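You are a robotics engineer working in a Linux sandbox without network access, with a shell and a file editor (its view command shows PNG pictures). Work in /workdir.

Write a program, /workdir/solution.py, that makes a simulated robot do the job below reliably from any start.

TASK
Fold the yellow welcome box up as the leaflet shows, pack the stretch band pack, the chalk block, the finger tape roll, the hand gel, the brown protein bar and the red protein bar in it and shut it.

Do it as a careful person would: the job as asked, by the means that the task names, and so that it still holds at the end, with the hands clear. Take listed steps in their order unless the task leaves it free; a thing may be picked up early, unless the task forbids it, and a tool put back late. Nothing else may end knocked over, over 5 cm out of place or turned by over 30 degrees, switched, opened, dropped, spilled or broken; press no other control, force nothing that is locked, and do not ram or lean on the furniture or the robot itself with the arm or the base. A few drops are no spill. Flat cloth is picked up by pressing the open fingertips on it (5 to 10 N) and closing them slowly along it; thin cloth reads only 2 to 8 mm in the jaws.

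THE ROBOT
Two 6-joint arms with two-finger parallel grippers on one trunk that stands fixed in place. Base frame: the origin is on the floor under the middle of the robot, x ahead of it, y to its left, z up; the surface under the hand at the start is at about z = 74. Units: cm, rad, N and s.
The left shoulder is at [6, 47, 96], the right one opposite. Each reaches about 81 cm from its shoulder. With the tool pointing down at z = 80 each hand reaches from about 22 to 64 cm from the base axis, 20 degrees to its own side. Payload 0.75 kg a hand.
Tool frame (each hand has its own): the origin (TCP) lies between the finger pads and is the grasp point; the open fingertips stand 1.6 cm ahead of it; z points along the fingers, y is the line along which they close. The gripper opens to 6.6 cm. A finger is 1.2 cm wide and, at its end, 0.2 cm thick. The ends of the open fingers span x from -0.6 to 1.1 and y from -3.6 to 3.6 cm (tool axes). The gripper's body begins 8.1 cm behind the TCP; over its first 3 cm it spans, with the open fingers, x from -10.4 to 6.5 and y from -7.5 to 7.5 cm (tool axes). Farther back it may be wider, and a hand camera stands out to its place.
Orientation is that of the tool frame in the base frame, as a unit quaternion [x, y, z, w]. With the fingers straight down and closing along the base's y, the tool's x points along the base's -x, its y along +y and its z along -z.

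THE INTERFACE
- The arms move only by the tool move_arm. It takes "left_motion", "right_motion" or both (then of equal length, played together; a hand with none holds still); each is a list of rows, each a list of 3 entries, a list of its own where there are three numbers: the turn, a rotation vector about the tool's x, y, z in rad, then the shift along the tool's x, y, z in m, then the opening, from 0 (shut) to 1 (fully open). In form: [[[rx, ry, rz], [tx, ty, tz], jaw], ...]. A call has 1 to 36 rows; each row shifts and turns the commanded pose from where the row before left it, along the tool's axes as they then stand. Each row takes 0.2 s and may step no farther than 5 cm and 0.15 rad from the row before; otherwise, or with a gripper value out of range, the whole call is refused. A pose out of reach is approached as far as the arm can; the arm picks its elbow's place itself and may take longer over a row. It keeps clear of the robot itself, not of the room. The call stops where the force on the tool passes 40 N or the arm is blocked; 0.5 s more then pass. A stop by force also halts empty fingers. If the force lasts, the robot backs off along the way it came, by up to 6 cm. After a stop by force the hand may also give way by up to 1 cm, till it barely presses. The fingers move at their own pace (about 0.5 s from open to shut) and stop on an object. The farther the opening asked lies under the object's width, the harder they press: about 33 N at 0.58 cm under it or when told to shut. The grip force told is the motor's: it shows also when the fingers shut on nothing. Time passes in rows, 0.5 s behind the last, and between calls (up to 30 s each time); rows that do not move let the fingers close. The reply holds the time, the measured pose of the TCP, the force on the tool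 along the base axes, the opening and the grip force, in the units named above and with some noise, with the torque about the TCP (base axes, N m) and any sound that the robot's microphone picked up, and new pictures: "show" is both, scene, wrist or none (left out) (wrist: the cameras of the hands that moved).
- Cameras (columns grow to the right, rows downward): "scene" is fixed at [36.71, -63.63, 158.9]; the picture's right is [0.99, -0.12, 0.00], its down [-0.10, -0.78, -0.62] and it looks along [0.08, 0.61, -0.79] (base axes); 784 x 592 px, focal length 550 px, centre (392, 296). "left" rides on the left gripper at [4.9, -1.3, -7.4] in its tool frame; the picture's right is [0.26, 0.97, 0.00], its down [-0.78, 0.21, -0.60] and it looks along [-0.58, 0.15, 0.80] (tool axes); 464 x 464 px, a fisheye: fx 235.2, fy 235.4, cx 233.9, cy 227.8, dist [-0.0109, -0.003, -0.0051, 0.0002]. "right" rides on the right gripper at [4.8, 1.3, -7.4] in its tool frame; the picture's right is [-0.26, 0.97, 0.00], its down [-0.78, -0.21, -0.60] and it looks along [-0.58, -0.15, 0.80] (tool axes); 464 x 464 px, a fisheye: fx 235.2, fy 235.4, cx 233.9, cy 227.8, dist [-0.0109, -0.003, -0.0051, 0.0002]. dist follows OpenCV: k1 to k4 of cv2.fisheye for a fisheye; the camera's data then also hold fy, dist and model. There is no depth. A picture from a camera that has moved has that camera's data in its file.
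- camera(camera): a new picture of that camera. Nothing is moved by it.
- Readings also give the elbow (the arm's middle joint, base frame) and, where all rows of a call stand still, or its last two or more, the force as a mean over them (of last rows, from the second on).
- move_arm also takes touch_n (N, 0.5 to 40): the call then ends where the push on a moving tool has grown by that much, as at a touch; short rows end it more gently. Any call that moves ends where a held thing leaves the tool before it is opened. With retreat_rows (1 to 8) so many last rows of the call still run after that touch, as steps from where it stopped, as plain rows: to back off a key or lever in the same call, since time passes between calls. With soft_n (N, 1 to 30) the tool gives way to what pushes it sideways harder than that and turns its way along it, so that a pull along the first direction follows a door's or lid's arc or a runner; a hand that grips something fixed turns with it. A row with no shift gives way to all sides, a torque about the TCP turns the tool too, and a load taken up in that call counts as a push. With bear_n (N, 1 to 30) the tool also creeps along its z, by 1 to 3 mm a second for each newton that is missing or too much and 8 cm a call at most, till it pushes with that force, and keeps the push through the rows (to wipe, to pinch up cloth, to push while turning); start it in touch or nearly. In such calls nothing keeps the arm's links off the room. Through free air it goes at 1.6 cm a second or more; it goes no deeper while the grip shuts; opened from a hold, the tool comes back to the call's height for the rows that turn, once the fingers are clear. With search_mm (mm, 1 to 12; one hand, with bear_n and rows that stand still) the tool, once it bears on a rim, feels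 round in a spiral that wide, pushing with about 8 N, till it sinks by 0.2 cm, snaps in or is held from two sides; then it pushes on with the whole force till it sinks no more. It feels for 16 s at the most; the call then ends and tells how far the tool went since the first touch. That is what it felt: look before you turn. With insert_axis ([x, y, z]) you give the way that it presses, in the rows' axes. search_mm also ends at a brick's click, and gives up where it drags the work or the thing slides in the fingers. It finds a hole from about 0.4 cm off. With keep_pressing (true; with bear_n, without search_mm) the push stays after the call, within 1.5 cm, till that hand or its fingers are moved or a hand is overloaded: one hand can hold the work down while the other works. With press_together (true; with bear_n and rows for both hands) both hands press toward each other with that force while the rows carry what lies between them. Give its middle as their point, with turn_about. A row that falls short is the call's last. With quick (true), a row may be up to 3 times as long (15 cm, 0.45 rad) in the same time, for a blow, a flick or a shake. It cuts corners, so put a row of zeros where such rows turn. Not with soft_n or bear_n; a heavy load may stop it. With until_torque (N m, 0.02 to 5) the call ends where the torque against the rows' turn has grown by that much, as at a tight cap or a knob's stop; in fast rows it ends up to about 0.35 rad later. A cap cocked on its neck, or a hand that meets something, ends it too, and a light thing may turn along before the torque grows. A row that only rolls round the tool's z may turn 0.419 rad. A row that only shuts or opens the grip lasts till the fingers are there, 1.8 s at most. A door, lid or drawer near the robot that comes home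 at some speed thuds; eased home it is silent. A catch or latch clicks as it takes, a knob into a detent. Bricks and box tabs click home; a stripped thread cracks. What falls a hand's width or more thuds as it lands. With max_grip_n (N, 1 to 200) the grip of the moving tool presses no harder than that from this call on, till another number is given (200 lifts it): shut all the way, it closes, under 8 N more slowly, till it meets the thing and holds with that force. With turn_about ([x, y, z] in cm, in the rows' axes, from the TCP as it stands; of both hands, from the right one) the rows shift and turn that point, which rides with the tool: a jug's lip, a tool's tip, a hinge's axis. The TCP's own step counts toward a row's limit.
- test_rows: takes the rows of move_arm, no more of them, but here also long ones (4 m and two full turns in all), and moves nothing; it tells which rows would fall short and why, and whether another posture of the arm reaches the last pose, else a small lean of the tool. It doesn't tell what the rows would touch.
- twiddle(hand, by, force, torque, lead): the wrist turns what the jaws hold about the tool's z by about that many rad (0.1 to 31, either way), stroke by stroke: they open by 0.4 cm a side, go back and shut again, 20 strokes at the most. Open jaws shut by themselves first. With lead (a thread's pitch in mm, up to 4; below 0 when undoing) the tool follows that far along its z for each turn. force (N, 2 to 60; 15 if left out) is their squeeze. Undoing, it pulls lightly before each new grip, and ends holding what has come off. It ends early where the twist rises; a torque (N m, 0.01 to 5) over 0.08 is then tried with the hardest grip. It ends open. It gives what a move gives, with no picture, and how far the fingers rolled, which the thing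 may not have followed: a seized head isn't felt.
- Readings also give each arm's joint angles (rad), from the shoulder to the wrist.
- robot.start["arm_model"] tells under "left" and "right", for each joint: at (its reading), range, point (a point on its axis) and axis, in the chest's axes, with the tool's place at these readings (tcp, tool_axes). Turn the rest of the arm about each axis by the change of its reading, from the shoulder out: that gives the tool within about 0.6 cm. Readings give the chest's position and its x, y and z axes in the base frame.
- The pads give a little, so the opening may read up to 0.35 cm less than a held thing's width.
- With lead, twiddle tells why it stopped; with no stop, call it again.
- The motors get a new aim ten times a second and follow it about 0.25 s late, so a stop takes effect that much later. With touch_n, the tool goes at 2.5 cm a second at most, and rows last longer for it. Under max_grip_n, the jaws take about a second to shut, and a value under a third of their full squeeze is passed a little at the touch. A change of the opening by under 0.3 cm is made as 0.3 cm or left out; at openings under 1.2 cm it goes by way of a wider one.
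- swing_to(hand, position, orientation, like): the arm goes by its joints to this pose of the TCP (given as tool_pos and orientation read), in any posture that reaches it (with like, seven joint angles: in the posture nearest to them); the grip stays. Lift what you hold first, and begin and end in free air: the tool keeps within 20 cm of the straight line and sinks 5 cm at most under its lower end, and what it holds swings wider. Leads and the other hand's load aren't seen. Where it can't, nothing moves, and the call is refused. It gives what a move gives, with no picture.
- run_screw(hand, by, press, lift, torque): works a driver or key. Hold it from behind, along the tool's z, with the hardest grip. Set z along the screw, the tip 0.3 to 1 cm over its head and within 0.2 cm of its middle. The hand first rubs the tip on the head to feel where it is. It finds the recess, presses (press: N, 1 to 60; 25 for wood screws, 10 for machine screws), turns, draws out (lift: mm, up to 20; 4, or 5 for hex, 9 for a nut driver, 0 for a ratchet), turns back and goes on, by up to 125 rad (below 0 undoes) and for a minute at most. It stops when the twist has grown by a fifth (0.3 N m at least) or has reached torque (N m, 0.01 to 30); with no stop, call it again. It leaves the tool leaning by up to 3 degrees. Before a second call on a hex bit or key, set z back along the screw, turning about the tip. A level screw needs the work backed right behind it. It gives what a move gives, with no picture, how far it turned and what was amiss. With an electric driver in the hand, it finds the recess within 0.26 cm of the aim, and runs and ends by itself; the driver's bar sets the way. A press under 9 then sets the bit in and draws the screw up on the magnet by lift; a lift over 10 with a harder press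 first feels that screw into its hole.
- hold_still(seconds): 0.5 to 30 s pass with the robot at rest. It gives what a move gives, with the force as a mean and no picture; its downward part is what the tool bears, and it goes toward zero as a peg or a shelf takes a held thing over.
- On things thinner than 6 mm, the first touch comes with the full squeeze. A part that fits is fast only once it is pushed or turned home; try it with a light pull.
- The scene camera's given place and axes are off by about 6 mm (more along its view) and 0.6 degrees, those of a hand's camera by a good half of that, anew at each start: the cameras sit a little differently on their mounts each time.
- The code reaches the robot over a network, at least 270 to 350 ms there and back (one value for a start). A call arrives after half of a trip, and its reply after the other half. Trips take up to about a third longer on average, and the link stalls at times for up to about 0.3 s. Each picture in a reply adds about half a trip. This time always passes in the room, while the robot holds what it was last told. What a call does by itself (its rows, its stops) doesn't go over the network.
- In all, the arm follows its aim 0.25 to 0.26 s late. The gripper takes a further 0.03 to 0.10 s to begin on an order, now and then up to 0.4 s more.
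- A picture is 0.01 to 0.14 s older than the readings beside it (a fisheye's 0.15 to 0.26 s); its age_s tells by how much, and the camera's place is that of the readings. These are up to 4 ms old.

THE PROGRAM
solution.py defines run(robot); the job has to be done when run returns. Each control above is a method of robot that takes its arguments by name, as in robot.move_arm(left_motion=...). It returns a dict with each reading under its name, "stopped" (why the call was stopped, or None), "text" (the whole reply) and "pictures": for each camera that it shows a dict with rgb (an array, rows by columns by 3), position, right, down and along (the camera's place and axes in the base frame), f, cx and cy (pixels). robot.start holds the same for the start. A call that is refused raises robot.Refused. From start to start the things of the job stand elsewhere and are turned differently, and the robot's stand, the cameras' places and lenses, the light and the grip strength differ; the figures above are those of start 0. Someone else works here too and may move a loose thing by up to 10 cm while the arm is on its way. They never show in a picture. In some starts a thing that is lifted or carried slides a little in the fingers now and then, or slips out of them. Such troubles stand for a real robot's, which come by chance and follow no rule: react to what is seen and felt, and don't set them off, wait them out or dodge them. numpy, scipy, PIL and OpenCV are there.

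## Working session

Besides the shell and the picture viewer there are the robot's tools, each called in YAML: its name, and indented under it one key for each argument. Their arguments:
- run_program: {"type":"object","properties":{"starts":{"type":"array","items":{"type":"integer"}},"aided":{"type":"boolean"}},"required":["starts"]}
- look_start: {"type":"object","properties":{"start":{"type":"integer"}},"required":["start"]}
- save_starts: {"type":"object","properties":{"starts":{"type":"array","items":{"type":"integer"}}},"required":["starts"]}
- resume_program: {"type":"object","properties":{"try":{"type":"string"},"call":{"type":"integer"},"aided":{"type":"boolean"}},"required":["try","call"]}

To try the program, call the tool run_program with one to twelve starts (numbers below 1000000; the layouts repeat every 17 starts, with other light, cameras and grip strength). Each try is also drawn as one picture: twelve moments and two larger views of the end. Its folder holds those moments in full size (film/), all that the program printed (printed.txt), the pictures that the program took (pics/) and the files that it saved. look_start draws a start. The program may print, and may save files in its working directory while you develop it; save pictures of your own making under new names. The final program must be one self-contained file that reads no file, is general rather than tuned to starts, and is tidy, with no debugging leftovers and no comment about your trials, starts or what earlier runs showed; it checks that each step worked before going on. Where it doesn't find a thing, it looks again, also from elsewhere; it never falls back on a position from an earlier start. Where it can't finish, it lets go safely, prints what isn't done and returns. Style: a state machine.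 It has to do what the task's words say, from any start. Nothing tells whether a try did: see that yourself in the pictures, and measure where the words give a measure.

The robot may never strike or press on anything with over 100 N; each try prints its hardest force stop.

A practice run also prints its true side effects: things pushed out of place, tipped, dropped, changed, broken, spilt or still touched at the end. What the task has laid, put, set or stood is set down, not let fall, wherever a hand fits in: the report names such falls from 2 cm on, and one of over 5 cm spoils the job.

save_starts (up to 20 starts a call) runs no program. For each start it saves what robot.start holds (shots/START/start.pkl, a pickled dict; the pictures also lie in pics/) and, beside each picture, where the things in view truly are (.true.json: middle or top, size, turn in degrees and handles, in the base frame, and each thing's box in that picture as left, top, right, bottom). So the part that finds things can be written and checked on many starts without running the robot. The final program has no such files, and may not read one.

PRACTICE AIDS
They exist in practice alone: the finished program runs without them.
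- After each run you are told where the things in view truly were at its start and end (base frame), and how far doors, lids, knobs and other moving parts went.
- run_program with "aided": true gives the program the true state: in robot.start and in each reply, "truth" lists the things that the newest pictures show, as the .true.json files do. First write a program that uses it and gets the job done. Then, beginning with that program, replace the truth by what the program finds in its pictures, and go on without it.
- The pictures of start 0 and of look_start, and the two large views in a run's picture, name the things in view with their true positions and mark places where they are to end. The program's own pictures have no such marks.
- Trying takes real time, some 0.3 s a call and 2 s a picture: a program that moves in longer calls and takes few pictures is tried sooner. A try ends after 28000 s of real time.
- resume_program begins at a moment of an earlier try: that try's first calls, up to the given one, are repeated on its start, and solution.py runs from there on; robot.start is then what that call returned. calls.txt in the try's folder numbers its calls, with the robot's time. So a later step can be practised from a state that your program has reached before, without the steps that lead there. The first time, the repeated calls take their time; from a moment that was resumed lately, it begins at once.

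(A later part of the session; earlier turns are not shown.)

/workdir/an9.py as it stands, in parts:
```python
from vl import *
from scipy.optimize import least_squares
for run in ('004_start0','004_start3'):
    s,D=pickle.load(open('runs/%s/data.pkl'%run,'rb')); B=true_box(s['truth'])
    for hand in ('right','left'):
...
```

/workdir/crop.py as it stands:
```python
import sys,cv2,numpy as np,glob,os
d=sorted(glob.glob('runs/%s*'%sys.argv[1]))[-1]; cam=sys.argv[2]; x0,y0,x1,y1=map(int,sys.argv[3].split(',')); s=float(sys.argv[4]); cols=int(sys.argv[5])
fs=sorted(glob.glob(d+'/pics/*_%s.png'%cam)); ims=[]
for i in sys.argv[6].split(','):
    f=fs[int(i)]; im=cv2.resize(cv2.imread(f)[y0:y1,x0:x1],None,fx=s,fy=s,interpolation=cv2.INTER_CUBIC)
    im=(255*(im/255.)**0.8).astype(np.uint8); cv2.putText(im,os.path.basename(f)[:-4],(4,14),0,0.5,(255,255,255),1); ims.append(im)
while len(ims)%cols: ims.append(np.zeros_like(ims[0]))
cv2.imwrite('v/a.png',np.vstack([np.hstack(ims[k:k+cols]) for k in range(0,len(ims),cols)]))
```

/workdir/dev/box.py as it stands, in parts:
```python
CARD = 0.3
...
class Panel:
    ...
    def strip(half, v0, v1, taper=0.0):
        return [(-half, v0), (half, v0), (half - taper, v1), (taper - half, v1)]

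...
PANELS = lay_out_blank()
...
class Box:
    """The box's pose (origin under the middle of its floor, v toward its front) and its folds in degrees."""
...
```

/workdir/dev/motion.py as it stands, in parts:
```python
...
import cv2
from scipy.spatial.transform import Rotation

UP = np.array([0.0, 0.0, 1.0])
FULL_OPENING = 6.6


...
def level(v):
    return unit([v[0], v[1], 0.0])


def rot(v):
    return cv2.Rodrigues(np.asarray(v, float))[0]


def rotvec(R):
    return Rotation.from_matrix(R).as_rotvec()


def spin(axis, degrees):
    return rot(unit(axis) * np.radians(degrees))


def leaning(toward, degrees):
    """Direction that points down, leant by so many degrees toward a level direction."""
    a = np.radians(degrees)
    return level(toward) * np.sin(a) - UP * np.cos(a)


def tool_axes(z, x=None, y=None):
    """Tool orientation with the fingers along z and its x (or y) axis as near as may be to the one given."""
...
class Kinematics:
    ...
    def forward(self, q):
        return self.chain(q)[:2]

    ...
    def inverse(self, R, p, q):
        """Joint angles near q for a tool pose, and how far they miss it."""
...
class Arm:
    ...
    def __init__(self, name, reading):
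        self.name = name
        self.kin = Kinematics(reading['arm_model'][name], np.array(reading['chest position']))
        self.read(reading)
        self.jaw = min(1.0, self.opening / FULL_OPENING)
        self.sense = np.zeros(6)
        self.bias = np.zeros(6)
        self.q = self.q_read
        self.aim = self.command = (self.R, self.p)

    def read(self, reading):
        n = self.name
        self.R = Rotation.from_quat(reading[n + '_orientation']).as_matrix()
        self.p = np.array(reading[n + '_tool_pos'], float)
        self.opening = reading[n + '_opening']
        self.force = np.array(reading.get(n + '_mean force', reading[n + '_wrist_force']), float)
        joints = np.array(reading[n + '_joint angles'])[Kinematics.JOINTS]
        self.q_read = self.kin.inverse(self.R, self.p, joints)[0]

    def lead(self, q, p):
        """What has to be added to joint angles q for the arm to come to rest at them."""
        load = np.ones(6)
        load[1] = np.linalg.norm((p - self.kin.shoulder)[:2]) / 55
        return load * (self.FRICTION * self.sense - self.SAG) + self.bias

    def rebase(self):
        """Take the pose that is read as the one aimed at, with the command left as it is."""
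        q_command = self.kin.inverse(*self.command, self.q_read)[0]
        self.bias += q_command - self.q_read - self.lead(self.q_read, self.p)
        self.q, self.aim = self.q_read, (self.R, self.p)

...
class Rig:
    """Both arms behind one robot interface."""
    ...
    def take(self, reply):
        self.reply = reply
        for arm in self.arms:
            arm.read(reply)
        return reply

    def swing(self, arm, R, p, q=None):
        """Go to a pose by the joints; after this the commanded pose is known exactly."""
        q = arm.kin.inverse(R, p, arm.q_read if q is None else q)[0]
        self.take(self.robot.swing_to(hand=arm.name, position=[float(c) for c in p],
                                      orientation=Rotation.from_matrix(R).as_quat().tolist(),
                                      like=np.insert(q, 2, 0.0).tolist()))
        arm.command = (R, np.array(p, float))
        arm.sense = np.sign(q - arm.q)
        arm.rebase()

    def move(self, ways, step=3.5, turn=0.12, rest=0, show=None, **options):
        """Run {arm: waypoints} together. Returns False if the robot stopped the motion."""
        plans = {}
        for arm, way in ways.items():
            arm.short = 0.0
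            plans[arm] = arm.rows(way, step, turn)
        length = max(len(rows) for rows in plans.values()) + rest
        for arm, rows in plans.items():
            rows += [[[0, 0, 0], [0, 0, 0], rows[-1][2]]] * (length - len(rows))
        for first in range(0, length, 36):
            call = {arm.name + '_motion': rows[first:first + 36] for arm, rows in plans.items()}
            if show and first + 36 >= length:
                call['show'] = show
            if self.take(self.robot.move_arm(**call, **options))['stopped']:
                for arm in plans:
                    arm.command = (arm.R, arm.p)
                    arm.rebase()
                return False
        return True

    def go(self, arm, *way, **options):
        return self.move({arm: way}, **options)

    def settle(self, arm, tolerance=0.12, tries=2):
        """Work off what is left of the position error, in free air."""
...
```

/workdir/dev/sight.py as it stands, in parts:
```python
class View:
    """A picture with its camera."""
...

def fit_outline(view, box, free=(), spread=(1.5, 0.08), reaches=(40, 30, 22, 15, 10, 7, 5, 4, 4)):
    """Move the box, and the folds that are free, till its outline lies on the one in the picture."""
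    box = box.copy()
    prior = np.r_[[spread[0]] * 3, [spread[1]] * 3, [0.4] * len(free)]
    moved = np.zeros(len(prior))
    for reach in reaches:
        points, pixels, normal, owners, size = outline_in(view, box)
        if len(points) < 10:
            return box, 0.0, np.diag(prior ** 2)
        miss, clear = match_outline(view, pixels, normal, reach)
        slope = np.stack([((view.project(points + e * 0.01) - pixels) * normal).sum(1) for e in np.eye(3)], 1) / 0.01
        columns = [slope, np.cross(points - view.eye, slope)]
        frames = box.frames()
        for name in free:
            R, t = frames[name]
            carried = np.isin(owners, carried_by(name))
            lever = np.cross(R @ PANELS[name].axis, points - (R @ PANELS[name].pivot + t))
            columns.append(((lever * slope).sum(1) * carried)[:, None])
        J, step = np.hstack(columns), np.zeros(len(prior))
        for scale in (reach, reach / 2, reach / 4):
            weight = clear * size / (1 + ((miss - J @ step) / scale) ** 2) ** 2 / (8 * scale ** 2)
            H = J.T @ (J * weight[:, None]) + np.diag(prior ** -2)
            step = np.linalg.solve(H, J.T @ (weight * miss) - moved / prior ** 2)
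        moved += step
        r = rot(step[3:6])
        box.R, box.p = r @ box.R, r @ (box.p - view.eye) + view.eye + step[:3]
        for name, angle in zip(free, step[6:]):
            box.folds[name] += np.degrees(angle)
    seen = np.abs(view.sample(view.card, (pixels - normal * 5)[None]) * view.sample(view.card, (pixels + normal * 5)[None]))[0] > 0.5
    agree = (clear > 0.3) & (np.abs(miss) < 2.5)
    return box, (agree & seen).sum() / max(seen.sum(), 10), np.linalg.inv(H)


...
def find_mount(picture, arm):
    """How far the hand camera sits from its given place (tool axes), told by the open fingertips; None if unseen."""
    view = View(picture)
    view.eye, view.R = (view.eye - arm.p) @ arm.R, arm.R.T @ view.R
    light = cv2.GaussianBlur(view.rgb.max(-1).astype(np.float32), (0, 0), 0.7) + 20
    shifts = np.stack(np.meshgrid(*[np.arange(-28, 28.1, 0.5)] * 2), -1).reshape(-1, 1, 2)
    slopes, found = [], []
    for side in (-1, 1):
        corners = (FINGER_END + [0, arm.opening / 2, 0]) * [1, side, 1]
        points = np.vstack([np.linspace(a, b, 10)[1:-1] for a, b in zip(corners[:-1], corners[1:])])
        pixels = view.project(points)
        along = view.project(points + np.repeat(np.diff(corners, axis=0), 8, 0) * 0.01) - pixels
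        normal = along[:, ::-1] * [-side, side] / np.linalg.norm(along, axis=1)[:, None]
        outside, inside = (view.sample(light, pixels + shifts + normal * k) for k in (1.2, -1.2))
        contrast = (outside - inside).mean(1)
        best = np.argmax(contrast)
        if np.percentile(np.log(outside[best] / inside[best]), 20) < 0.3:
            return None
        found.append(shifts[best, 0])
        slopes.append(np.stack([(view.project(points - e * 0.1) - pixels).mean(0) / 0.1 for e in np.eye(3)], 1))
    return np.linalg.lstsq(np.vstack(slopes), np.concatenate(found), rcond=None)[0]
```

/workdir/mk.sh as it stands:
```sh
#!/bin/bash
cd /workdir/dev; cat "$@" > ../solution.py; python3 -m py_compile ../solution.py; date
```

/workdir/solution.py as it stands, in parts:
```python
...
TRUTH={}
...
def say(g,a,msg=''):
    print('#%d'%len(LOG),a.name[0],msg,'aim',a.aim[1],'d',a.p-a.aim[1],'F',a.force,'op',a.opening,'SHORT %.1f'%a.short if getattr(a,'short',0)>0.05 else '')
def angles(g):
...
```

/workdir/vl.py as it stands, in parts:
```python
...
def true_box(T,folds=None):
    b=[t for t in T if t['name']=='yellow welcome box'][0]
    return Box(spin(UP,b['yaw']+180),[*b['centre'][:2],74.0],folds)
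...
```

```bash
cd /workdir && python3 - <<'E'
s=open('dev/motion.py').read()
s=s.replace("from scipy.spatial.transform import Rotation\n","from scipy.optimize import least_squares\nfrom scipy.spatial.transform import Rotation\n")
s=s.replace("FULL_OPENING = 6.6\n","TABLE = 74.0\nFULL_OPENING = 6.6\n")
s=s.replace('''        self.read(reading)
        self.jaw =''','''        self.offset = np.zeros(6)
        self.camera_shift, self.camera_turn = np.zeros(3), np.eye(3)
        self.read(reading)
        self.jaw =''')
s=s.replace('''        self.q = self.q_read
        self.aim = self.command = (self.R, self.p)
''','''        self.q = self.q_now
        self.aim = self.command = (self.R, self.p)
        self.lost = True
''')
s=s.replace('''        self.R = Rotation.from_quat(reading[n + '_orientation']).as_matrix()
        self.p = np.array(reading[n + '_tool_pos'], float)
''','''        self.told = Rotation.from_quat(reading[n + '_orientation']).as_matrix(), np.array(reading[n + '_tool_pos'], float)
''')
s=s.replace('''        self.q_read = self.kin.inverse(self.R, self.p, joints)[0]
''','''        self.q_now = self.kin.inverse(*self.told, joints)[0] + self.offset
        self.R, self.p = self.kin.forward(self.q_now)
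''')
s=s.replace("return load * (self.FRICTION * self.sense - self.SAG) + self.bias","return load * (self.FRICTION * self.sense - self.SAG) + self.bias - self.offset")
s=s.replace("q_read","q_now")
s=s.replace('''        q = arm.kin.inverse(R, p, arm.q_now if q is None else q)[0]
        self.take(''','''        q = arm.kin.inverse(R, p, arm.q_now if q is None else q)[0] - arm.offset
        R, p = arm.kin.forward(q)
        self.take(''')
s=s.replace('''        arm.command = (R, np.array(p, float))
        arm.sense = np.sign(q - arm.q)
''','''        arm.command, arm.lost = (R, p), False
        arm.sense = np.sign(q + arm.offset - arm.q)
''')
s=s.replace('''            if self.take(self.robot.move_arm(**call, **options))['stopped']:
                for arm in plans:
                    arm.command = (arm.R, arm.p)
                    arm.rebase()
''','''            reply = self.take(self.robot.move_arm(**call, **options))
            if reply['stopped'] or 'out of reach' in reply['text']:
                for arm in plans:
                    arm.command, arm.lost = arm.told, True
                    arm.rebase()
''')
s=s.replace('''    def lead(self, q, p):''','''    def view(self, picture):
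        """A picture of this arm's camera, put where the camera truly is."""
        view = View(picture)
        R, p = self.told
        view.eye = self.p + self.R @ ((view.eye - p) @ R + self.camera_shift)
        view.R = self.R @ self.camera_turn @ R.T @ view.R
        return view

    def lead(self, q, p):''')
open('dev/motion.py','w').write(s)

s=open('dev/sight.py').read()
s=s.replace("view.eye, view.R = (view.eye - arm.p) @ arm.R, arm.R.T @ view.R","R, p = arm.told\n    view.eye, view.R = (view.eye - p) @ R, R.T @ view.R")
s=s.replace("def fit_outline(view, box, free=(), spread=(1.5, 0.08), reaches","LOOSE = (2.0, 2.0, 1.5, 0.06, 0.06, 0.1)\nON_TABLE = (2.0, 2.0, 0.1, 0.004, 0.004, 0.15)\n\n\ndef fit_outline(view, box, free=(), spread=ON_TABLE, reaches")
s=s.replace("np.r_[[spread[0]] * 3, [spread[1]] * 3, [0.4] * len(free)]","np.r_[spread, [0.4] * len(free)]")
s=s.replace("np.cross(points - view.eye, slope)","np.cross(points - box.p, slope)")
s=s.replace("""        r = rot(step[3:6])
        box.R, box.p = r @ box.R, r @ (box.p - view.eye) + view.eye + step[:3]
""","""        box.R, box.p = rot(step[3:6]) @ box.R, box.p + step[:3]
""")
s+='''

def flat_box(x, y, yaw, folds=None):
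    return Box(spin(UP, yaw), [x, y, TABLE], folds)


def calibrate(arms, sightings, box):
    """Joint offsets and camera turns from fits (arm, joint angles, box, covariance) of the blank lying still."""
    spread = np.r_[np.tile(np.radians([0.9, 0.6, 0.6, 2.5, 2.0, 2.5, 0.35, 0.35, 0.35]), 2), 5, 5, 20]
    weights = [np.linalg.cholesky(np.linalg.inv(C[:6, :6] / 4 + np.diag([0.06] * 3 + [0.002] * 3) ** 2)).T
               for _, _, _, C in sightings]

    def misses(x):
        x = x * spread
        true = flat_box(box.p[0] + x[18], box.p[1] + x[19], box.yaw + x[20])
        out = [x / spread]
        for (arm, q, seen, _), weight in zip(sightings, weights):
            own = x[9 * arms.index(arm):][:9]
            (R0, p0), (R1, p1) = arm.kin.forward(q), arm.kin.forward(q + own[:6])
            turn = R0 @ rot(own[6:]).T @ R1.T
            out.append(weight @ np.r_[seen.p - p0 - turn @ (true.p - p1), rotvec(seen.R @ true.R.T @ turn.T)])
        return np.concatenate(out)

    x = least_squares(misses, np.zeros(21), loss='soft_l1').x * spread
    for k, arm in enumerate(arms):
        arm.offset, arm.camera_turn = x[9 * k:9 * k + 6], rot(x[9 * k + 6:9 * k + 9])
    return flat_box(box.p[0] + x[18], box.p[1] + x[19], box.yaw + x[20])
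'''
open('dev/sight.py','w').write(s)
E
cat > dev/dbg.py <<'E'

import pickle
np.set_printoptions(precision=2, suppress=True, linewidth=200)
LOG=[]; TRUTH={}
def short(n): return n.replace('yellow welcome box','').strip().replace('right ','near ').replace('left ','far ').replace('wall top','rim').replace(' wall','').replace(' flap','').replace('lid ','')
_take=Rig.take
def _t(self,reply):
    LOG.append(dict(reply,aim={a.name:a.aim for a in self.arms},cal={a.name:(a.offset,a.camera_shift,a.camera_turn) for a in self.arms}))
    if 'truth' in reply: TRUTH.update({short(t['name']):t for t in reply['truth']})
    if reply['stopped']: print('#%d STOP'%len(LOG),reply['stopped'][:120])
    for l in reply['text'].split('\n'):
        if 'sound' in l or 'heard' in l or 'out of reach' in l: print('#%d'%len(LOG),l[-110:])
    return _take(self,reply)
Rig.take=_t
def dump(g): pickle.dump([g.robot.start]+LOG,open('log.pkl','wb'))
def say(a,msg=''):
    print('#%d'%len(LOG),a.name[0],msg,'d',a.p-a.aim[1],'F',np.round(a.force),'op',a.opening,'SHORT %.1f'%a.short if getattr(a,'short',0)>0.05 else '')
def angles(g,msg=''):
    t={short(t['name']):t for t in g.reply.get('truth',[])}; b=t.get('')
    print('   T',msg,b and (b['centre'],(b['yaw']+360)%360-180,b['tilt']),{k:round(v['now']) for k,v in t.items() if 'now' in v and abs(v['now'])>0.7})
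def true_box(T=None):
    T=TRUTH if T is None else {short(t['name']):t for t in T}; b=T['']
    return flat_box(*b['centre'][:2],b['yaw']+180,{k:T[k]['now'] if k in T and 'now' in T[k] else 0.0 for k in PANELS})
E
cat > dev/p1.py <<'E'

TIP=np.array([0.42,0,1.6])
def at(R,tip,loc=TIP,jaw=None): return (R,np.asarray(tip,float)-R@np.asarray(loc,float),jaw)
def low_tip(R,y=0.0):
    """Lowest point of a fingertip's end."""
    return np.array([0.42-0.52*np.clip(R[2,0]/0.05,-1,1),y,1.6])
def feasible(a,poses):
    q=a.q
    for R,p,_ in poses:
        q,e=a.kin.inverse(R,p,q)
        if e>0.02 or q[1]>1.14: return False
    return True
class Job:
    def __init__(s,robot):
        s.g=Rig(robot); s.L,s.R=s.g.arms; s.box=true_box(robot.start['truth'])
    def sync(s,a):
        if a.lost: s.g.swing(a,a.R,a.p+UP*1.5)
    def picture(s,a): return s.g.take(s.g.robot.camera(camera=a.name))['pictures'][a.name]
    def park(s,a):
        p=np.array([33,(1 if a is s.L else -1)*26,94.]); R=tool_axes(-UP,x=-level(p-a.kin.shoulder))
        s.lift(a); s.g.go(a,(R,p,None))
    def lift(s,a,z=86):
        s.g.go(a,(None,[*a.aim[1][:2],max(a.aim[1][2],z)],None)); s.sync(a)
    def calibrate(s):
        g=s.g; sight=[]
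        for a in g.arms: s.sync(a)
        s.park(s.R)
        for a in g.arms:
            sg=1 if a is s.L else -1; pics=[]
            for (u,v,z),lean,side,roll in (((0,5*sg,15),10,0,0),((-8,2*sg,11),0,15*sg,60*sg),((6,8*sg,12),30,-15*sg,-50*sg),((8,-6*sg,11),35,10*sg,30*sg)):
                P=s.box(u,v-6,z); d=level(P-a.kin.shoulder)
                R=spin(d,side)@tool_axes(leaning(d,lean),x=-d)@spin(UP,roll)
                g.go(a,(R,P,1.0)); pic=s.picture(a); pics.append((pic,a.told,a.q_now,find_mount(pic,a)))
            a.camera_shift=np.median([m for *_,m in pics if m is not None],0)
            for pic,told,q,m in pics:
                v=View(pic); v.eye=v.eye+told[0]@a.camera_shift
                b,ql,C=fit_outline(v,s.box,spread=LOOSE)
                if ql>0.7: sight.append((a,q,b,C))
            s.park(a)
        s.box=calibrate(g.arms,sight,s.box); g.take(g.reply)
        for a in g.arms: a.bias=np.zeros(6); a.rebase(); print(a.name,np.degrees(a.offset),a.camera_shift)
        print(len(sight),'box',s.box.p,s.box.yaw)
    def look(s,a,free=()):
        v=a.view(s.picture(a)); b,q,C=fit_outline(v,flat_box(*s.box.p[:2],s.box.yaw,s.box.folds),free)
        print('   V',b.p,'%.1f q %.2f'%(b.yaw,q),{k:round(b.folds[k]) for k in free},'sd',np.sqrt(np.diag(C))[:2]); angles(s.g)
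        s.box=b; return b
    def pinch(s,a,name,along=0.0,lower=0.1,press=0.6,squeeze=0.5,top=40):
        g=s.g; pan=PANELS[name]
        def plan(lean,flip):
            B=s.box; out=B.R@pan.out; t=B.R@pan.axis; H=B(pan.pivot+pan.axis*along)
            t2=t*np.sign(t@(H-a.kin.shoulder)); R=tool_axes(leaning(t2,lean),y=out*flip)
            R=spin(t,-np.degrees((CARD+lower)/6))@R
            I=H-out*0.3+UP*CARD/2; w=min(6.6,pan.width+1.0)
            def pose(th,w,dz):
                r=spin(t,th)@R; return at(r,I+UP*dz,low_tip(r,-flip*w/2),w/6.6)
            w1=pan.width+0.3-squeeze
            return [pose(0,w,5),pose(0,w,0.8),pose(0,w,-press),pose(0,w1,-press)]+[pose(th,w1-0.1*th/40,-press) for th in np.linspace(0,top,9)[1:]]
        t=s.box.R@pan.axis; H=s.box(pan.pivot); flip=np.sign(np.cross(s.box.R@pan.out,-UP)@(a.kin.shoulder-H))
        lean=next((l for l in range(0,56,5) if feasible(a,plan(l,flip))),None); print('PINCH',a.name,name,'lean',lean)
        if lean is None: return
        W=plan(lean,flip); g.go(a,(W[0][0],W[0][1]+UP*5,W[0][2]),W[0]); s.look(a); W=plan(lean,flip)
        g.go(a,W[1]); g.settle(a)
        g.go(a,W[2],step=0.5); say(a,'press')
        g.go(a,W[3],step=0.15,rest=1); say(a,'squeezed')
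        g.go(a,*W[4:8],step=0.4,show='wrist'); say(a,'half'); angles(g)
        g.go(a,*W[8:],step=0.4,show='wrist'); say(a,'top'); angles(g)
        R,p,j=W[-1]
        g.go(a,(R,p+UP*press,1.0),(R,p-R[:,2]*4,1.0),(W[0][0],W[0][1]+UP*3,1.0),step=1.5); s.box.folds[name]=15; s.look(a,[name])
E
cat > dev/e4.py <<'E'
def run(robot):
    j=Job(robot); g=j.g; L,R=g.arms
    try:
        j.calibrate()
        j.pinch(L,'near side',0); j.pinch(L,'inner',0); j.park(L)
        j.pinch(R,'far side',0); j.pinch(R,'far wing',0);  j.pinch(R,'near wing',0); j.pinch(R,'tuck',0)
    finally: dump(g)
E
./mk.sh motion.py box.py sight.py dbg.py p1.py e4.py
```

```text
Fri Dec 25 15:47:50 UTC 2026
```

run_program:
  starts: [0]
  aided: true

```text
start 0: the program crashed; ended at 10 s after 6 calls; force stops 0; side effects: none; picture: runs/011_start0/film.png
truly, at the start (base frame, cm): yellow welcome box middle [43.5, -4.7, 74.1], turned 175.0 degrees; stretch band pack middle [49.8, 33.3, 75.0], turned 0.0 degrees; yellow welcome box inside top [43.4, -4.9, 74.3], turned 175.0 degrees; chalk block middle [46.4, 23.7, 75.1], turned -64.0 degrees; finger tape roll middle [63.5, 34.5, 75.2], turned -74.0 degrees; hand gel middle [57.1, 26.1, 75.0], turned -20.0 degrees; brown protein bar middle [32.9, 22.7, 74.9], turned -3.0 degrees; red protein bar middle [36.6, 33.2, 74.9], turned -24.0 degrees; yellow welcome box right side middle [30.1, -3.5, 74.1], turned to 0.0 degrees (shut 90.0, open 0.0); yellow welcome box right front ear middle [31.2, 7.7, 74.1], turned to -0.0 degrees (shut 90.0, open 0.0); yellow welcome box right back ear middle [29.1, -14.7, 74.1], turned to 0.0 degrees (shut 90.0, open 0.0); yellow welcome box front wall middle [44.6, 6.6, 74.1],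 turned to -0.0 degrees (shut 90.0, open 0.0); yellow welcome box wall top middle [44.8, 9.7, 74.1], turned to -0.0 degrees (shut 90.0, open 0.0); small yellow plate middle [56.5, 40.5, 78.6], turned 0.0 degrees; medium green plate middle [56.5, 44.9, 79.6], turned 0.0 degrees; yellow welcome box inner wall middle [45.1, 12.7, 74.1], turned to -0.0 degrees (shut 90.0, open 0.0)
truly, at the end (base frame, cm): yellow welcome box middle [43.5, -4.7, 74.1], turned 175.0 degrees; stretch band pack middle [49.8, 33.3, 75.0], turned 0.0 degrees; yellow welcome box inside top [43.4, -4.9, 74.3], turned 175.0 degrees; finger tape roll middle [63.5, 34.5, 75.2], turned -74.0 degrees; hand gel middle [57.1, 26.1, 75.0], turned -20.0 degrees; brown protein bar middle [32.9, 22.7, 74.9], turned -3.0 degrees; red protein bar middle [36.6, 33.2, 74.9], turned -24.0 degrees; yellow welcome box front wall middle [44.6, 6.6, 74.1], turned to -0.0 degrees (shut 90.0, open 0.0); yellow welcome box right side middle [30.1, -3.5, 74.1], turned to 0.0 degrees (shut 90.0, open 0.0); yellow welcome box back wall middle [42.4, -16.1, 74.1], turned to -0.0 degrees (shut 90.0, open 0.0); yellow welcome box wall top middle [44.8, 9.7, 74.1], turned to -0.0 degrees (shut 90.0, open 0.0); yellow welcome box right lid wing middle [29.0, -26.1, 74.1], turned to 0.0 degrees (shut 90.0, open 0.0); yellow welcome box left side middle [56.8, -6.0, 74.1], turned to 0.0 degrees (shut 90.0, open 0.0); yellow welcome box right front ear middle [31.2, 7.7, 74.1], turned to -0.0 degrees (shut 90.0, open 0.0); yellow welcome box lid middle [41.3, -27.0, 74.1], turned to 0.0 degrees (shut 90.0, open 0.0); yellow welcome box right back ear middle [29.1, -14.7, 74.1], turned to 0.0 degrees (shut 90.0, open 0.0)
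truly, parts that move: yellow welcome box right side turns from 90 (shut) to 0 (open) degrees: 0 at the start, 0 to 0 on the way, 0 at the end; yellow welcome box right front ear turns from 90 (shut) to 0 (open) degrees: -0 at the start, -0 to -0 on the way, -0 at the end; yellow welcome box right back ear turns from 90 (shut) to 0 (open) degrees: 0 at the start, 0 to 0 on the way, 0 at the end; yellow welcome box front wall turns from 90 (shut) to 0 (open) degrees: -0 at the start, -0 to -0 on the way, -0 at the end; yellow welcome box wall top turns from 90 (shut) to 0 (open) degrees: -0 at the start, -0 to -0 on the way, -0 at the end; yellow welcome box inner wall turns from 90 (shut) to 0 (open) degrees: -0 at the start, -0 to -0 on the way, -0 at the end; yellow welcome box right lid wing turns from 90 (shut) to 0 (open) degrees: 0 at the start, 0 to 0 on the way, 0 at the end; yellow welcome box lid turns from 90 (shut) to 0 (open) degrees: 0 at the start, 0 to 0 on the way, 0 at the end
Traceback (most recent call last):
  File "solution.py", line 616, in run
    j.calibrate()
    ~~~~~~~~~~~^^
  File "solution.py", line 577, in calibrate
    g.go(a,(R,P,1.0)); pic=s.picture(a); pics.append((pic,a.told,a.q_now,find_mount(pic,a)))
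                           ~~~~~~~~~^^^
  File "solution.py", line 562, in picture
    def picture(s,a): return s.g.take(s.g.robot.camera(camera=a.name))['pictures'][a.name]
                             ~~~~~~~~^^^^^^^^^^^^^^^^^^^^^^^^^^^^^^^^^
  File "solution.py", line 534, in _t
    return _take(self,reply)
  File "solution.py", line 183, in take
    arm.read(reply)
    ~~~~~~~~^^^^^^^
  File "solution.py", line 112, in read
    self.told = Rotation.from_quat(reading[n + '_orientation']).as_matrix(), np.array(reading[n + '_tool_pos'], float)
                                   ~~~~~~~^^^^^^^^^^^^^^^^^^^^
KeyError: 'left_orientation'
```

```bash
cd /workdir && sed -i "s|def picture(s,a): return .*|def picture(s,a): s.g.go(a,(None,None,None),show='wrist'); return s.g.reply['pictures'][a.name]|" dev/p1.py && ./mk.sh motion.py box.py sight.py dbg.py p1.py e4.py
```

```text
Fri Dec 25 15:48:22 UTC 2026
```

run_program:
  starts: [0]
  aided: true

```text
start 0: the program ran to its end; ended at 156 s after 80 calls; force stops 0; side effects: none; picture: runs/012_start0/film.png
truly, at the start (base frame, cm): yellow welcome box middle [43.5, -4.7, 74.1], turned 175.0 degrees; stretch band pack middle [49.8, 33.3, 75.0], turned 0.0 degrees; yellow welcome box inside top [43.4, -4.9, 74.3], turned 175.0 degrees; chalk block middle [46.4, 23.7, 75.1], turned -64.0 degrees; finger tape roll middle [63.5, 34.5, 75.2], turned -74.0 degrees; hand gel middle [57.1, 26.1, 75.0], turned -20.0 degrees; brown protein bar middle [32.9, 22.7, 74.9], turned -3.0 degrees; red protein bar middle [36.6, 33.2, 74.9], turned -24.0 degrees; yellow welcome box right side middle [30.1, -3.5, 74.1], turned to 0.0 degrees (shut 90.0, open 0.0); yellow welcome box right front ear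 middle [31.2, 7.7, 74.1], turned to -0.0 degrees (shut 90.0, open 0.0); yellow welcome box right back ear middle [29.1, -14.7, 74.1], turned to 0.0 degrees (shut 90.0, open 0.0); yellow welcome box front wall middle [44.6, 6.6, 74.1], turned to -0.0 degrees (shut 90.0, open 0.0); yellow welcome box wall top middle [44.8, 9.7, 74.1], turned to -0.0 degrees (shut 90.0, open 0.0); small yellow plate middle [56.5, 40.5, 78.6], turned 0.0 degrees; medium green plate middle [56.5, 44.9, 79.6], turned 0.0 degrees; yellow welcome box inner wall middle [45.1, 12.7, 74.1], turned to -0.0 degrees (shut 90.0, open 0.0)
truly, at the end (base frame, cm): yellow welcome box middle [46.1, -3.9, 74.2], turned 172.0 degrees; stretch band pack middle [49.8, 33.3, 75.0], turned 0.0 degrees; yellow welcome box inside top [46.1, -4.0, 74.3], turned 172.0 degrees; chalk block middle [46.4, 23.7, 75.1], turned -64.0 degrees; finger tape roll middle [63.5, 34.5, 75.2], turned -74.0 degrees; hand gel middle [57.1, 26.1, 75.0], turned -20.0 degrees; brown protein bar middle [32.9, 22.7, 74.9], turned -3.0 degrees; red protein bar middle [36.6, 33.2, 74.9], turned -24.0 degrees; yellow welcome box lid flap middle [41.8, -36.4, 74.2], turned to 0.2 degrees (shut 90.0, open 0.0); yellow welcome box lid middle [43.2, -26.0, 74.1], turned to -0.0 degrees (shut 90.0, open 0.0); yellow welcome box right lid wing middle [30.9, -24.7, 74.2], turned to 0.4 degrees (shut 90.0, open 0.0); yellow welcome box left lid wing middle [55.4, -28.0, 74.2], turned to 0.3 degrees (shut 90.0, open 0.0); yellow welcome box back wall middle [44.6, -15.2, 74.1], turned to 0.0 degrees (shut 90.0, open 0.0); yellow welcome box right front ear middle [34.3, 9.1, 74.2], turned to 0.0 degrees (shut 90.0, open 0.0); yellow welcome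 box right back ear middle [31.3, -13.3, 74.2], turned to 0.3 degrees (shut 90.0, open 0.0); yellow welcome box left back ear middle [57.9, -16.8, 74.2], turned to 0.1 degrees (shut 90.0, open 0.0)
truly, parts that move: yellow welcome box right side turns from 90 (shut) to 0 (open) degrees: 0 at the start, 0 to 0.1 on the way, 0.1 at the end; yellow welcome box right front ear turns from 90 (shut) to 0 (open) degrees: -0 at the start, -0 to -0 on the way, 0 at the end; yellow welcome box right back ear turns from 90 (shut) to 0 (open) degrees: 0 at the start, 0 to 0.3 on the way, 0.3 at the end; yellow welcome box front wall turns from 90 (shut) to 0 (open) degrees: -0 at the start, -0.1 to -0 on the way, -0.1 at the end; yellow welcome box wall top turns from 90 (shut) to 0 (open) degrees: -0 at the start, -0.1 to -0 on the way, -0.1 at the end; yellow welcome box inner wall turns from 90 (shut) to 0 (open) degrees: -0 at the start, -0 to 0.9 on the way, 0.9 at the end; yellow welcome box right lid wing turns from 90 (shut) to 0 (open) degrees: 0 at the start, 0 to 0.4 on the way, 0.4 at the end; yellow welcome box lid turns from 90 (shut) to 0 (open) degrees: 0 at the start, 0 to 0.1 on the way, -0 at the end
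lf d [-0.28 -0.52  0.65] F [-6.  6.  8.] op 5.28 
   T  ([43.8, -5.0, 74.1], -5.0, 0) {}
#34 l top d [-0.17 -0.56  0.73] F [-7.  7.  9.] op 5.24 
   T  ([43.8, -5.0, 74.1], -5.0, 0) {}
   V [44.46 -4.7  73.98] -7.6 q 0.94 {'near side': 13} sd [0.22 0.31]
   T  ([44.9, -4.6, 74.1], -7.0, 0) {}
PINCH left inner lean 20
   V [44.55 -4.69 73.99] -7.7 q 1.00 {} sd [0.23 0.03]
   T  ([44.9, -4.6, 74.1], -7.0, 0) {}
#42 l press d [-0.1  -0.19  0.72] F [-13.  10.  16.] op 6.6 
#43 l squeezed d [0.25 0.5  0.65] F [-9. 10. 15.] op 5.24 
#44 l half d [ 0.55 -0.05  0.66] F [-3.  6.  6.] op 5.11 
   T  ([45.1, -5.1, 74.2], -7.0, 0) {'inner': 1}
#45 l top d [ 0.54 -0.08  0.8 ] F [-4.  9.  8.] op 5.09 
   T  ([45.1, -5.1, 74.2], -7.0, 0) {'inner': 1}
   V [44.63 -5.77 74.  ] -7.3 q 1.00 {'inner': -1} sd [0.2  0.04]
   T  ([44.9, -5.7, 74.2], -7.0, 0) {'inner': 1}
PINCH right far side lean None
PINCH right far wing lean 0
   V [44.72 -6.05 73.95] -7.0 q 0.95 {} sd [0.08 0.07]
   T  ([44.9, -5.7, 74.2], -7.0, 0) {}
#55 r press d [0.12 0.09 0.67] F [-14.  -6.  11.] op 5.74 
#56 r squeezed d [0.54 0.06 0.59] F [10.  3.  1.] op 4.43 
#57 r half d [0.5  0.1  0.69] F [7. 1. 1.] op 4.43 
   T  ([44.8, -5.7, 74.2], -7.0, 0) {}
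#58 r top d [0.58 0.21 0.79] F [4. 2. 1.] op 4.42 
   T  ([44.9, -5.7, 74.2], -7.0, 0) {}
   V [44.28 -5.93 73.96] -8.4 q 0.98 {'far wing': 2} sd [0.08 0.1 ]
   T  ([44.4, -5.5, 74.2], -8.0, 0) {}
PINCH right near wing lean 0
   V [44.26 -5.56 74.  ] -8.5 q 0.91 {} sd [0.08 0.07]
   T  ([44.4, -5.5, 74.2], -8.0, 0) {}
#66 r press d [ 0.05 -0.09  0.67] F [-4. -4. 24.] op 5.62 
#67 r squeezed d [-0.4   0.15  0.58] F [-13.  -6.  23.] op 4.49 
#68 r half d [0.05 0.22 0.55] F [-6. -4. 16.] op 4.31 
   T  ([44.8, -5.2, 74.2], -8.0, 0) {}
#69 r top d [0.01 0.14 0.59] F [-6. -4. 12.] op 4.3 
   T  ([44.8, -5.2, 74.2], -8.0, 0) {}
   V [45.03 -4.98 74.02] -7.4 q 0.93 {'near wing': 3} sd [0.08 0.06]
   T  ([45.3, -5.0, 74.2], -7.0, 0) {}
PINCH right tuck lean 0
   V [44.95 -5.14 73.97] -7.5 q 0.88 {} sd [0.18 0.05]
   T  ([45.3, -5.0, 74.2], -7.0, 0) {}
#76 r press d [-0.03  0.01  0.62] F [-7. -3. 24.] op 5.75 
#77 r squeezed d [-0.1  -1.07  0.51] F [-15. -11.  26.] op 4.66 
#78 r half d [ 0.43 -0.38  0.54] F [-6. -6. 16.] op 4.34 
   T  ([45.8, -4.7, 74.2], -7.0, 0) {}
#79 r top d [ 0.44 -0.31  0.61] F [-5. -5. 16.] op 4.31 
   T  ([45.8, -4.7, 74.2], -7.0, 0) {}
   V [45.81 -4.11 73.97] -7.8 q 0.97 {'tuck': -3} sd [0.17 0.05]
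   T  ([46.1, -3.9, 74.2], -8.0, 0) {}
```

```bash
cd /workdir && head -12 runs/012_start0/printed.txt; ls runs/012_start0/pics | grep png | tr '\n' ' '; python3 crop.py 012 right 82,60,382,300 1.5 3 5,6,7,9,10,11,13,14,15
```

```text
left [ 0.89  0.03  0.03 -1.79 -0.73 -1.01] [0.06 0.12 0.04]
right [-0.68 -0.04  0.23  0.65  1.13 -3.24] [-0.02 -0.13  0.05]
8 box [43.3  -4.82 74.  ] -5.88746413144881
PINCH left near side lean 30
   V [43.27 -4.89 73.97] -6.3 q 0.99 {} sd [0.05 0.35]
   T  ([43.5, -4.7, 74.1], -5.0, 0) {}
#31 l press d [-0.04  0.03  0.82] F [-8. 18. 18.] op 6.6 
#32 l squeezed d [-0.64 -0.24  0.75] F [-9. 13. 16.] op 5.41 
#33 l half d [-0.28 -0.52  0.65] F [-6.  6.  8.] op 5.28 
   T  ([43.8, -5.0, 74.1], -5.0, 0) {}
#34 l top d [-0.17 -0.56  0.73] F [-7.  7.  9.] op 5.24 
   T  ([43.8, -5.0, 74.1], -5.0, 0) {}
000_left.png 000_right.png 000_scene.png 007_left.png 010_left.png 013_left.png 016_left.png 021_right.png 024_right.png 027_right.png 030_right.png 035_left.png 043_left.png 044_left.png 047_left.png 050_left.png 057_left.png 058_left.png 061_left.png 066_right.png 074_right.png 075_right.png 078_right.png 080_right.png 087_right.png 089_right.png 091_right.png 094_right.png 099_right.png 101_right.png 103_right.png 
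```

View /workdir/v/a.png

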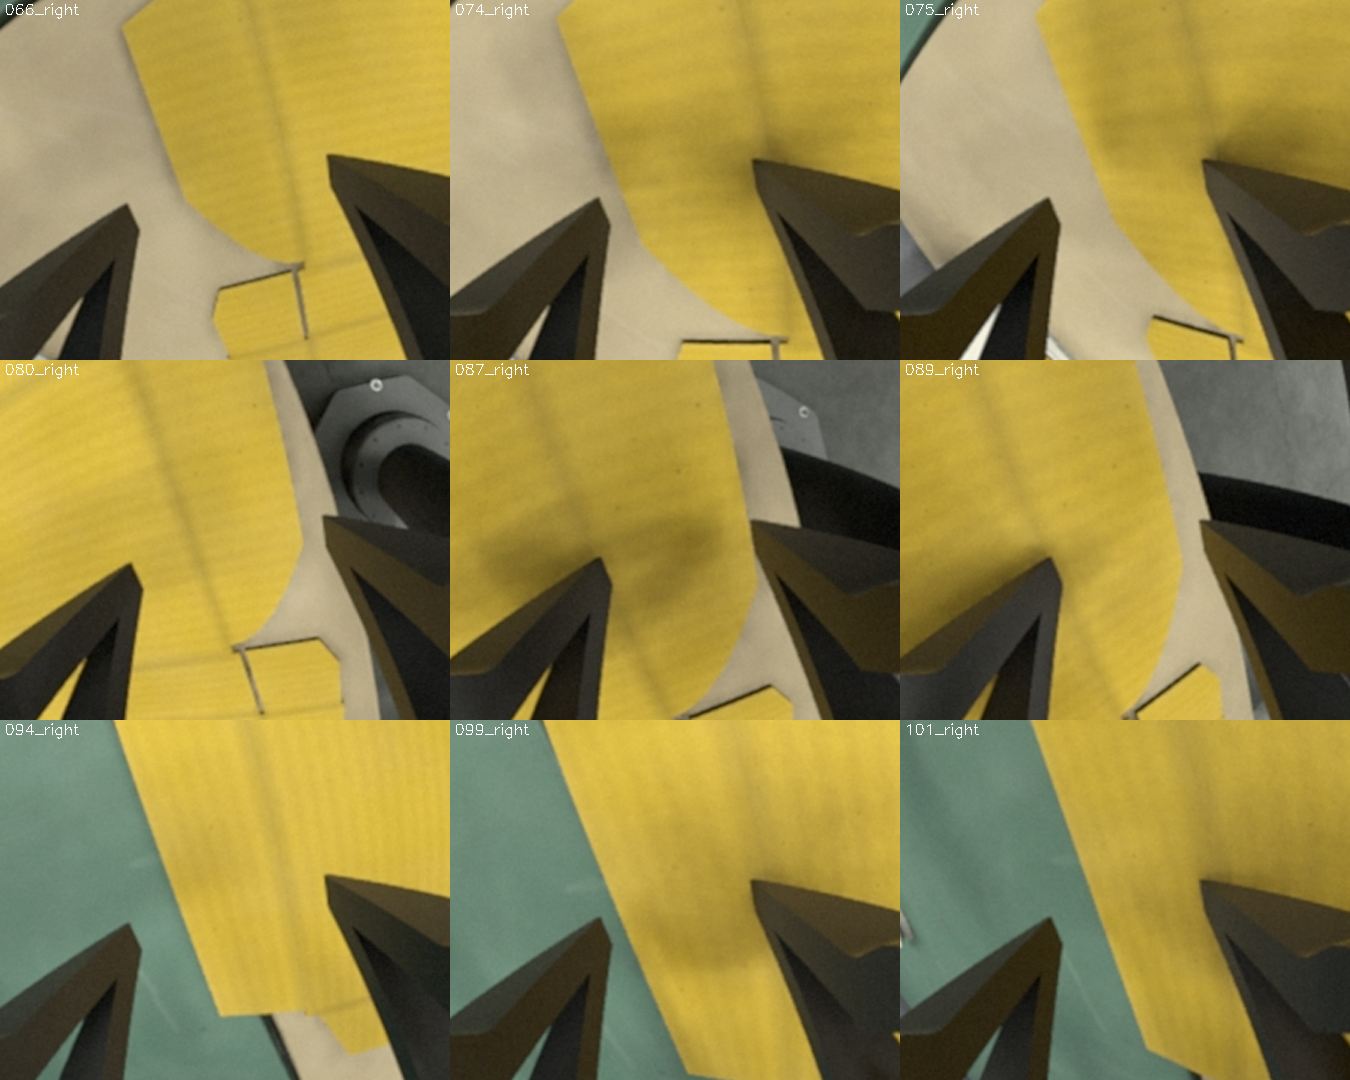

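```bash
cd /workdir && python3 - <<'E'
s=open('dev/p1.py').read()
s=s.replace("""        g.go(a,W[2],step=0.5); say(a,'press')
        g.go(a,W[3],step=0.15,rest=1); say(a,'squeezed')
""","""        def tips(m):
            B=s.box; T=[a.p+a.R@low_tip(a.R,y*a.opening/2) for y in (-flip,flip)]
            say(a,m+' in/out r,z %s'%np.array([[(t-B(pan.pivot))@B.R@pan.out,t[2]-B.p[2]] for t in T]).ravel())
        g.go(a,W[2],step=0.5); tips('press')
        g.go(a,W[3],step=0.15,rest=1,show='wrist'); tips('squeezed')
""").replace("""g.go(a,*W[4:8],step=0.4,show='wrist'); say(a,'half'); angles(g)""","""g.go(a,*W[4:5],step=0.2,show='wrist'); tips('5'); angles(g)""").replace("""g.go(a,*W[8:],step=0.4,show='wrist'); say(a,'top'); angles(g)""","""g.go(a,*W[5:],step=0.4,show='wrist'); tips('top'); angles(g)""").replace("s.box.folds[name]=15; s.look(a,[name])","s.box.folds[name]=TRUTH[name]['now']; s.look(a,[name]); return TRUTH[name]['now']>4")
s=s.replace("print('PINCH',a.name,name,'lean',lean)","print('PINCH',a.name,name,'lean',lean,'lower',lower)")
open('dev/p1.py','w').write(s)
s=open('dev/dbg.py').read()
s=s.replace(".replace(' flap','')",".replace('lid flap','tuck')")
open('dev/dbg.py','w').write(s)
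E
cat > dev/e4.py <<'E'
def run(robot):
    j=Job(robot); g=j.g; L,R=g.arms
    try:
        j.calibrate()
        for n in ('near wing','far wing'):
            for lo in (-0.18,-0.08):
                if j.pinch(R,n,0,lower=lo,squeeze=0.7,press=0.5): break
    finally: dump(g)
E
./mk.sh motion.py box.py sight.py dbg.py p1.py e4.py
```

```text
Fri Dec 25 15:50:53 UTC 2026
```

run_program:
  starts: [0]
  aided: true

```text
start 0: the program ran to its end; ended at 129 s after 65 calls; force stops 0; side effects: none; picture: runs/013_start0/film.png
truly, at the start (base frame, cm): yellow welcome box middle [43.5, -4.7, 74.1], turned 175.0 degrees; stretch band pack middle [49.8, 33.3, 75.0], turned 0.0 degrees; yellow welcome box inside top [43.4, -4.9, 74.3], turned 175.0 degrees; chalk block middle [46.4, 23.7, 75.1], turned -64.0 degrees; finger tape roll middle [63.5, 34.5, 75.2], turned -74.0 degrees; hand gel middle [57.1, 26.1, 75.0], turned -20.0 degrees; brown protein bar middle [32.9, 22.7, 74.9], turned -3.0 degrees; red protein bar middle [36.6, 33.2, 74.9], turned -24.0 degrees; yellow welcome box right side middle [30.1, -3.5, 74.1], turned to 0.0 degrees (shut 90.0, open 0.0); yellow welcome box right front ear middle [31.2, 7.7, 74.1], turned to -0.0 degrees (shut 90.0, open 0.0); yellow welcome box right back ear middle [29.1, -14.7, 74.1], turned to 0.0 degrees (shut 90.0, open 0.0); yellow welcome box front wall middle [44.6, 6.6, 74.1], turned to -0.0 degrees (shut 90.0, open 0.0); yellow welcome box wall top middle [44.8, 9.7, 74.1], turned to -0.0 degrees (shut 90.0, open 0.0); small yellow plate middle [56.5, 40.5, 78.6], turned 0.0 degrees; medium green plate middle [56.5, 44.9, 79.6], turned 0.0 degrees; yellow welcome box inner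 wall middle [45.1, 12.7, 74.1], turned to -0.0 degrees (shut 90.0, open 0.0)
truly, at the end (base frame, cm): yellow welcome box middle [44.4, -3.4, 74.2], turned 173.0 degrees; stretch band pack middle [49.8, 33.3, 75.0], turned 0.0 degrees; yellow welcome box inside top [44.4, -3.5, 74.3], turned 173.0 degrees; chalk block middle [46.4, 23.7, 75.1], turned -64.0 degrees; finger tape roll middle [63.5, 34.5, 75.2], turned -74.0 degrees; hand gel middle [57.1, 26.1, 75.0], turned -20.0 degrees; brown protein bar middle [32.9, 22.7, 74.9], turned -3.0 degrees; red protein bar middle [36.6, 33.2, 74.9], turned -24.0 degrees; yellow welcome box left lid wing middle [54.0, -27.3, 74.2], turned to 0.8 degrees (shut 90.0, open 0.0); yellow welcome box left back ear middle [56.4, -16.1, 74.2], turned to 0.0 degrees (shut 90.0, open 0.0); yellow welcome box lid middle [41.8, -25.5, 74.1], turned to 0.0 degrees (shut 90.0, open 0.0); yellow welcome box back wall middle [43.1, -14.7, 74.2], turned to -0.0 degrees (shut 90.0, open 0.0); yellow welcome box lid flap middle [40.5, -35.9, 74.2], turned to 0.3 degrees (shut 90.0, open 0.0); yellow welcome box left side middle [57.7, -4.9, 74.2], turned to 0.1 degrees (shut 90.0, open 0.0); yellow welcome box right front ear middle [32.4, 9.4, 74.2], turned to 0.0 degrees (shut 90.0, open 0.0); yellow welcome box inner wall middle [46.5, 14.1, 74.2], turned to 0.0 degrees (shut 90.0, open 0.0)
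truly, parts that move: yellow welcome box right side turns from 90 (shut) to 0 (open) degrees: 0 at the start, 0 to 0.2 on the way, 0.2 at the end; yellow welcome box right front ear turns from 90 (shut) to 0 (open) degrees: -0 at the start, -0 to 0.1 on the way, 0 at the end; yellow welcome box right back ear turns from 90 (shut) to 0 (open) degrees: 0 at the start, 0 to 0.2 on the way, 0.2 at the end; yellow welcome box front wall turns from 90 (shut) to 0 (open) degrees: -0 at the start, -0 to -0 on the way, -0 at the end; yellow welcome box wall top turns from 90 (shut) to 0 (open) degrees: -0 at the start, -0 to -0 on the way, -0 at the end; yellow welcome box inner wall turns from 90 (shut) to 0 (open) degrees: -0 at the start, -0 to -0 on the way, 0 at the end; yellow welcome box right lid wing turns from 90 (shut) to 0 (open) degrees: 0 at the start, 0 to 6.1 on the way, 1.1 at the end; yellow welcome box lid turns from 90 (shut) to 0 (open) degrees: 0 at the start, 0 to 0.2 on the way, 0 at the end
4.5, 74.2], -5.0, 0) {'near wing': 6}
#34 r top in/out r,z [-0.45  0.25  2.79  2.84] d [ 0.15 -0.02  0.48] F [-5. -2. 12.] op 4.15 
   T  ([43.9, -4.4, 74.2], -5.0, 0) {}
   V [44.23 -4.34 74.01] -4.9 q 0.99 {'near wing': -3} sd [0.07 0.06]
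   T  ([44.4, -4.2, 74.2], -4.0, 0) {}
PINCH right near wing lean 0 lower -0.08
   V [44.21 -4.32 74.  ] -4.9 q 0.98 {} sd [0.07 0.07]
   T  ([44.4, -4.2, 74.2], -4.0, 0) {}
#41 r press in/out r,z [-0.34  0.19  5.22 -0.04] d [0.08 0.01 0.41] F [-4. -3. 24.] op 5.57 
#42 r squeezed in/out r,z [-0.36  0.2   4.03  0.02] d [0.01 0.25 0.42] F [-9. -3. 21.] op 4.4 
#43 r 5 in/out r,z [-0.42  0.21  3.98  0.39] d [0.05 0.24 0.42] F [-9. -5. 20.] op 4.4 
   T  ([44.9, -3.9, 74.2], -4.0, 0) {'near wing': 5}
#44 r top in/out r,z [-0.44  0.16  2.83  2.64] d [0.16 0.29 0.36] F [-4. -2. 15.] op 4.1 
   T  ([45.0, -3.9, 74.2], -4.0, 0) {'near wing': 1}
   V [45.55 -3.92 74.02] -3.5 q 1.00 {'near wing': -4} sd [0.07 0.06]
   T  ([45.7, -3.8, 74.2], -3.0, 0) {'near wing': 1}
PINCH right far wing lean 0 lower -0.18
   V [45.54 -4.16 73.93] -3.4 q 0.96 {} sd [0.08 0.08]
   T  ([45.7, -3.8, 74.2], -3.0, 0) {'near wing': 1}
#52 r press in/out r,z [0.1  0.22 5.69 0.19] d [ 0.34 -0.04  0.47] F [-7. -4.  5.] op 5.59 
#53 r squeezed in/out r,z [0.2  0.23 4.5  0.21] d [ 0.49 -0.05  0.47] F [11.  4. -0.] op 4.3 
#54 r 5 in/out r,z [0.17 0.29 4.41 0.63] d [0.45 0.01 0.53] F [11.  3.  0.] op 4.26 
   T  ([45.7, -3.8, 74.2], -3.0, 0) {'near wing': 1}
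#55 r top in/out r,z [0.11 0.41 3.39 3.11] d [0.43 0.14 0.66] F [ 5.  2. -1.] op 4.25 
   T  ([45.7, -3.8, 74.2], -3.0, 0) {'near wing': 1}
   V [44.96 -4.01 73.93] -5.0 q 0.99 {'far wing': -2} sd [0.08 0.09]
   T  ([45.1, -3.6, 74.2], -5.0, 0) {}
PINCH right far wing lean 0 lower -0.08
   V [44.92 -3.95 73.94] -4.9 q 0.94 {} sd [0.08 0.07]
   T  ([45.1, -3.6, 74.2], -5.0, 0) {'near wing': 1}
#61 r press in/out r,z [-0.34  0.19  5.34 -0.02] d [-0.04 -0.08  0.39] F [-9. -5.  9.] op 5.68 
#62 r squeezed in/out r,z [0.21 0.22 4.51 0.13] d [ 0.5  -0.05  0.46] F [11.  3.  1.] op 4.3 
#63 r 5 in/out r,z [0.08 0.26 4.29 0.51] d [ 0.34 -0.04  0.48] F [ 9.  3. -0.] op 4.22 
   T  ([45.0, -3.5, 74.2], -5.0, 0) {'far wing': 1, 'near wing': 1}
#64 r top in/out r,z [0.1  0.4  3.39 3.02] d [0.41 0.12 0.63] F [ 4.  2. -0.] op 4.21 
   T  ([45.1, -3.6, 74.2], -5.0, 0) {'far wing': 1, 'near wing': 1}
   V [44.3  -3.74 73.93] -7.1 q 0.99 {'far wing': -2} sd [0.08 0.09]
   T  ([44.4, -3.4, 74.2], -7.0, 0) {'far wing': 1}
```

```bash
cd /workdir && head -12 runs/013_start0/printed.txt; python3 crop.py 013 right 222,100,382,240 3 3 6,7,8,11,12,13; grep -n "" runs/013_start0/calls.txt | sed -n 30,50p | tr '\n' ';'
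```

```text
left [ 0.87  0.01  0.05 -1.79 -0.7  -1.02] [0.06 0.12 0.04]
right [-0.66 -0.    0.22  0.63  1.03 -3.24] [-0.01 -0.12  0.04]
8 box [43.31 -4.8  74.  ] -5.8754177474149865
PINCH right near wing lean 0 lower -0.18
   V [43.32 -4.81 73.99] -5.9 q 0.98 {} sd [0.07 0.07]
   T  ([43.5, -4.7, 74.1], -5.0, 0) {}
#31 r press in/out r,z [-0.42  0.24  5.29  0.12] d [ 0.08 -0.15  0.47] F [-7. -5. 19.] op 5.71 
#32 r squeezed in/out r,z [-0.39  0.2   4.17  0.11] d [-0.05  0.07  0.44] F [-10.  -5.  20.] op 4.56 
#33 r 5 in/out r,z [-0.44  0.21  4.1   0.51] d [-0.01  0.07  0.45] F [-10.  -5.  17.] op 4.55 
   T  ([43.9, -4.5, 74.2], -5.0, 0) {'near wing': 6}
#34 r top in/out r,z [-0.45  0.25  2.79  2.84] d [ 0.15 -0.02  0.48] F [-5. -2. 12.] op 4.15 
   T  ([43.9, -4.4, 74.2], -5.0, 0) {}
30:30 64.5 s move_arm;31:31 67.0 s move_arm;32:32 68.5 s move_arm;33:33 70.9 s move_arm;34:34 74.0 s move_arm;35:35 75.0 s move_arm;36:36 76.8 s move_arm;37:37 77.8 s move_arm;38:38 79.4 s move_arm;39:39 80.5 s move_arm;40:40 81.9 s move_arm;41:41 84.5 s move_arm;42:42 86.2 s move_arm;43:43 88.7 s move_arm;44:44 91.7 s move_arm;45:45 92.8 s move_arm;46:46 96.0 s move_arm;47:47 97.0 s move_arm;48:48 98.6 s move_arm;49:49 99.7 s move_arm;50:50 100.7 s move_arm;
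```

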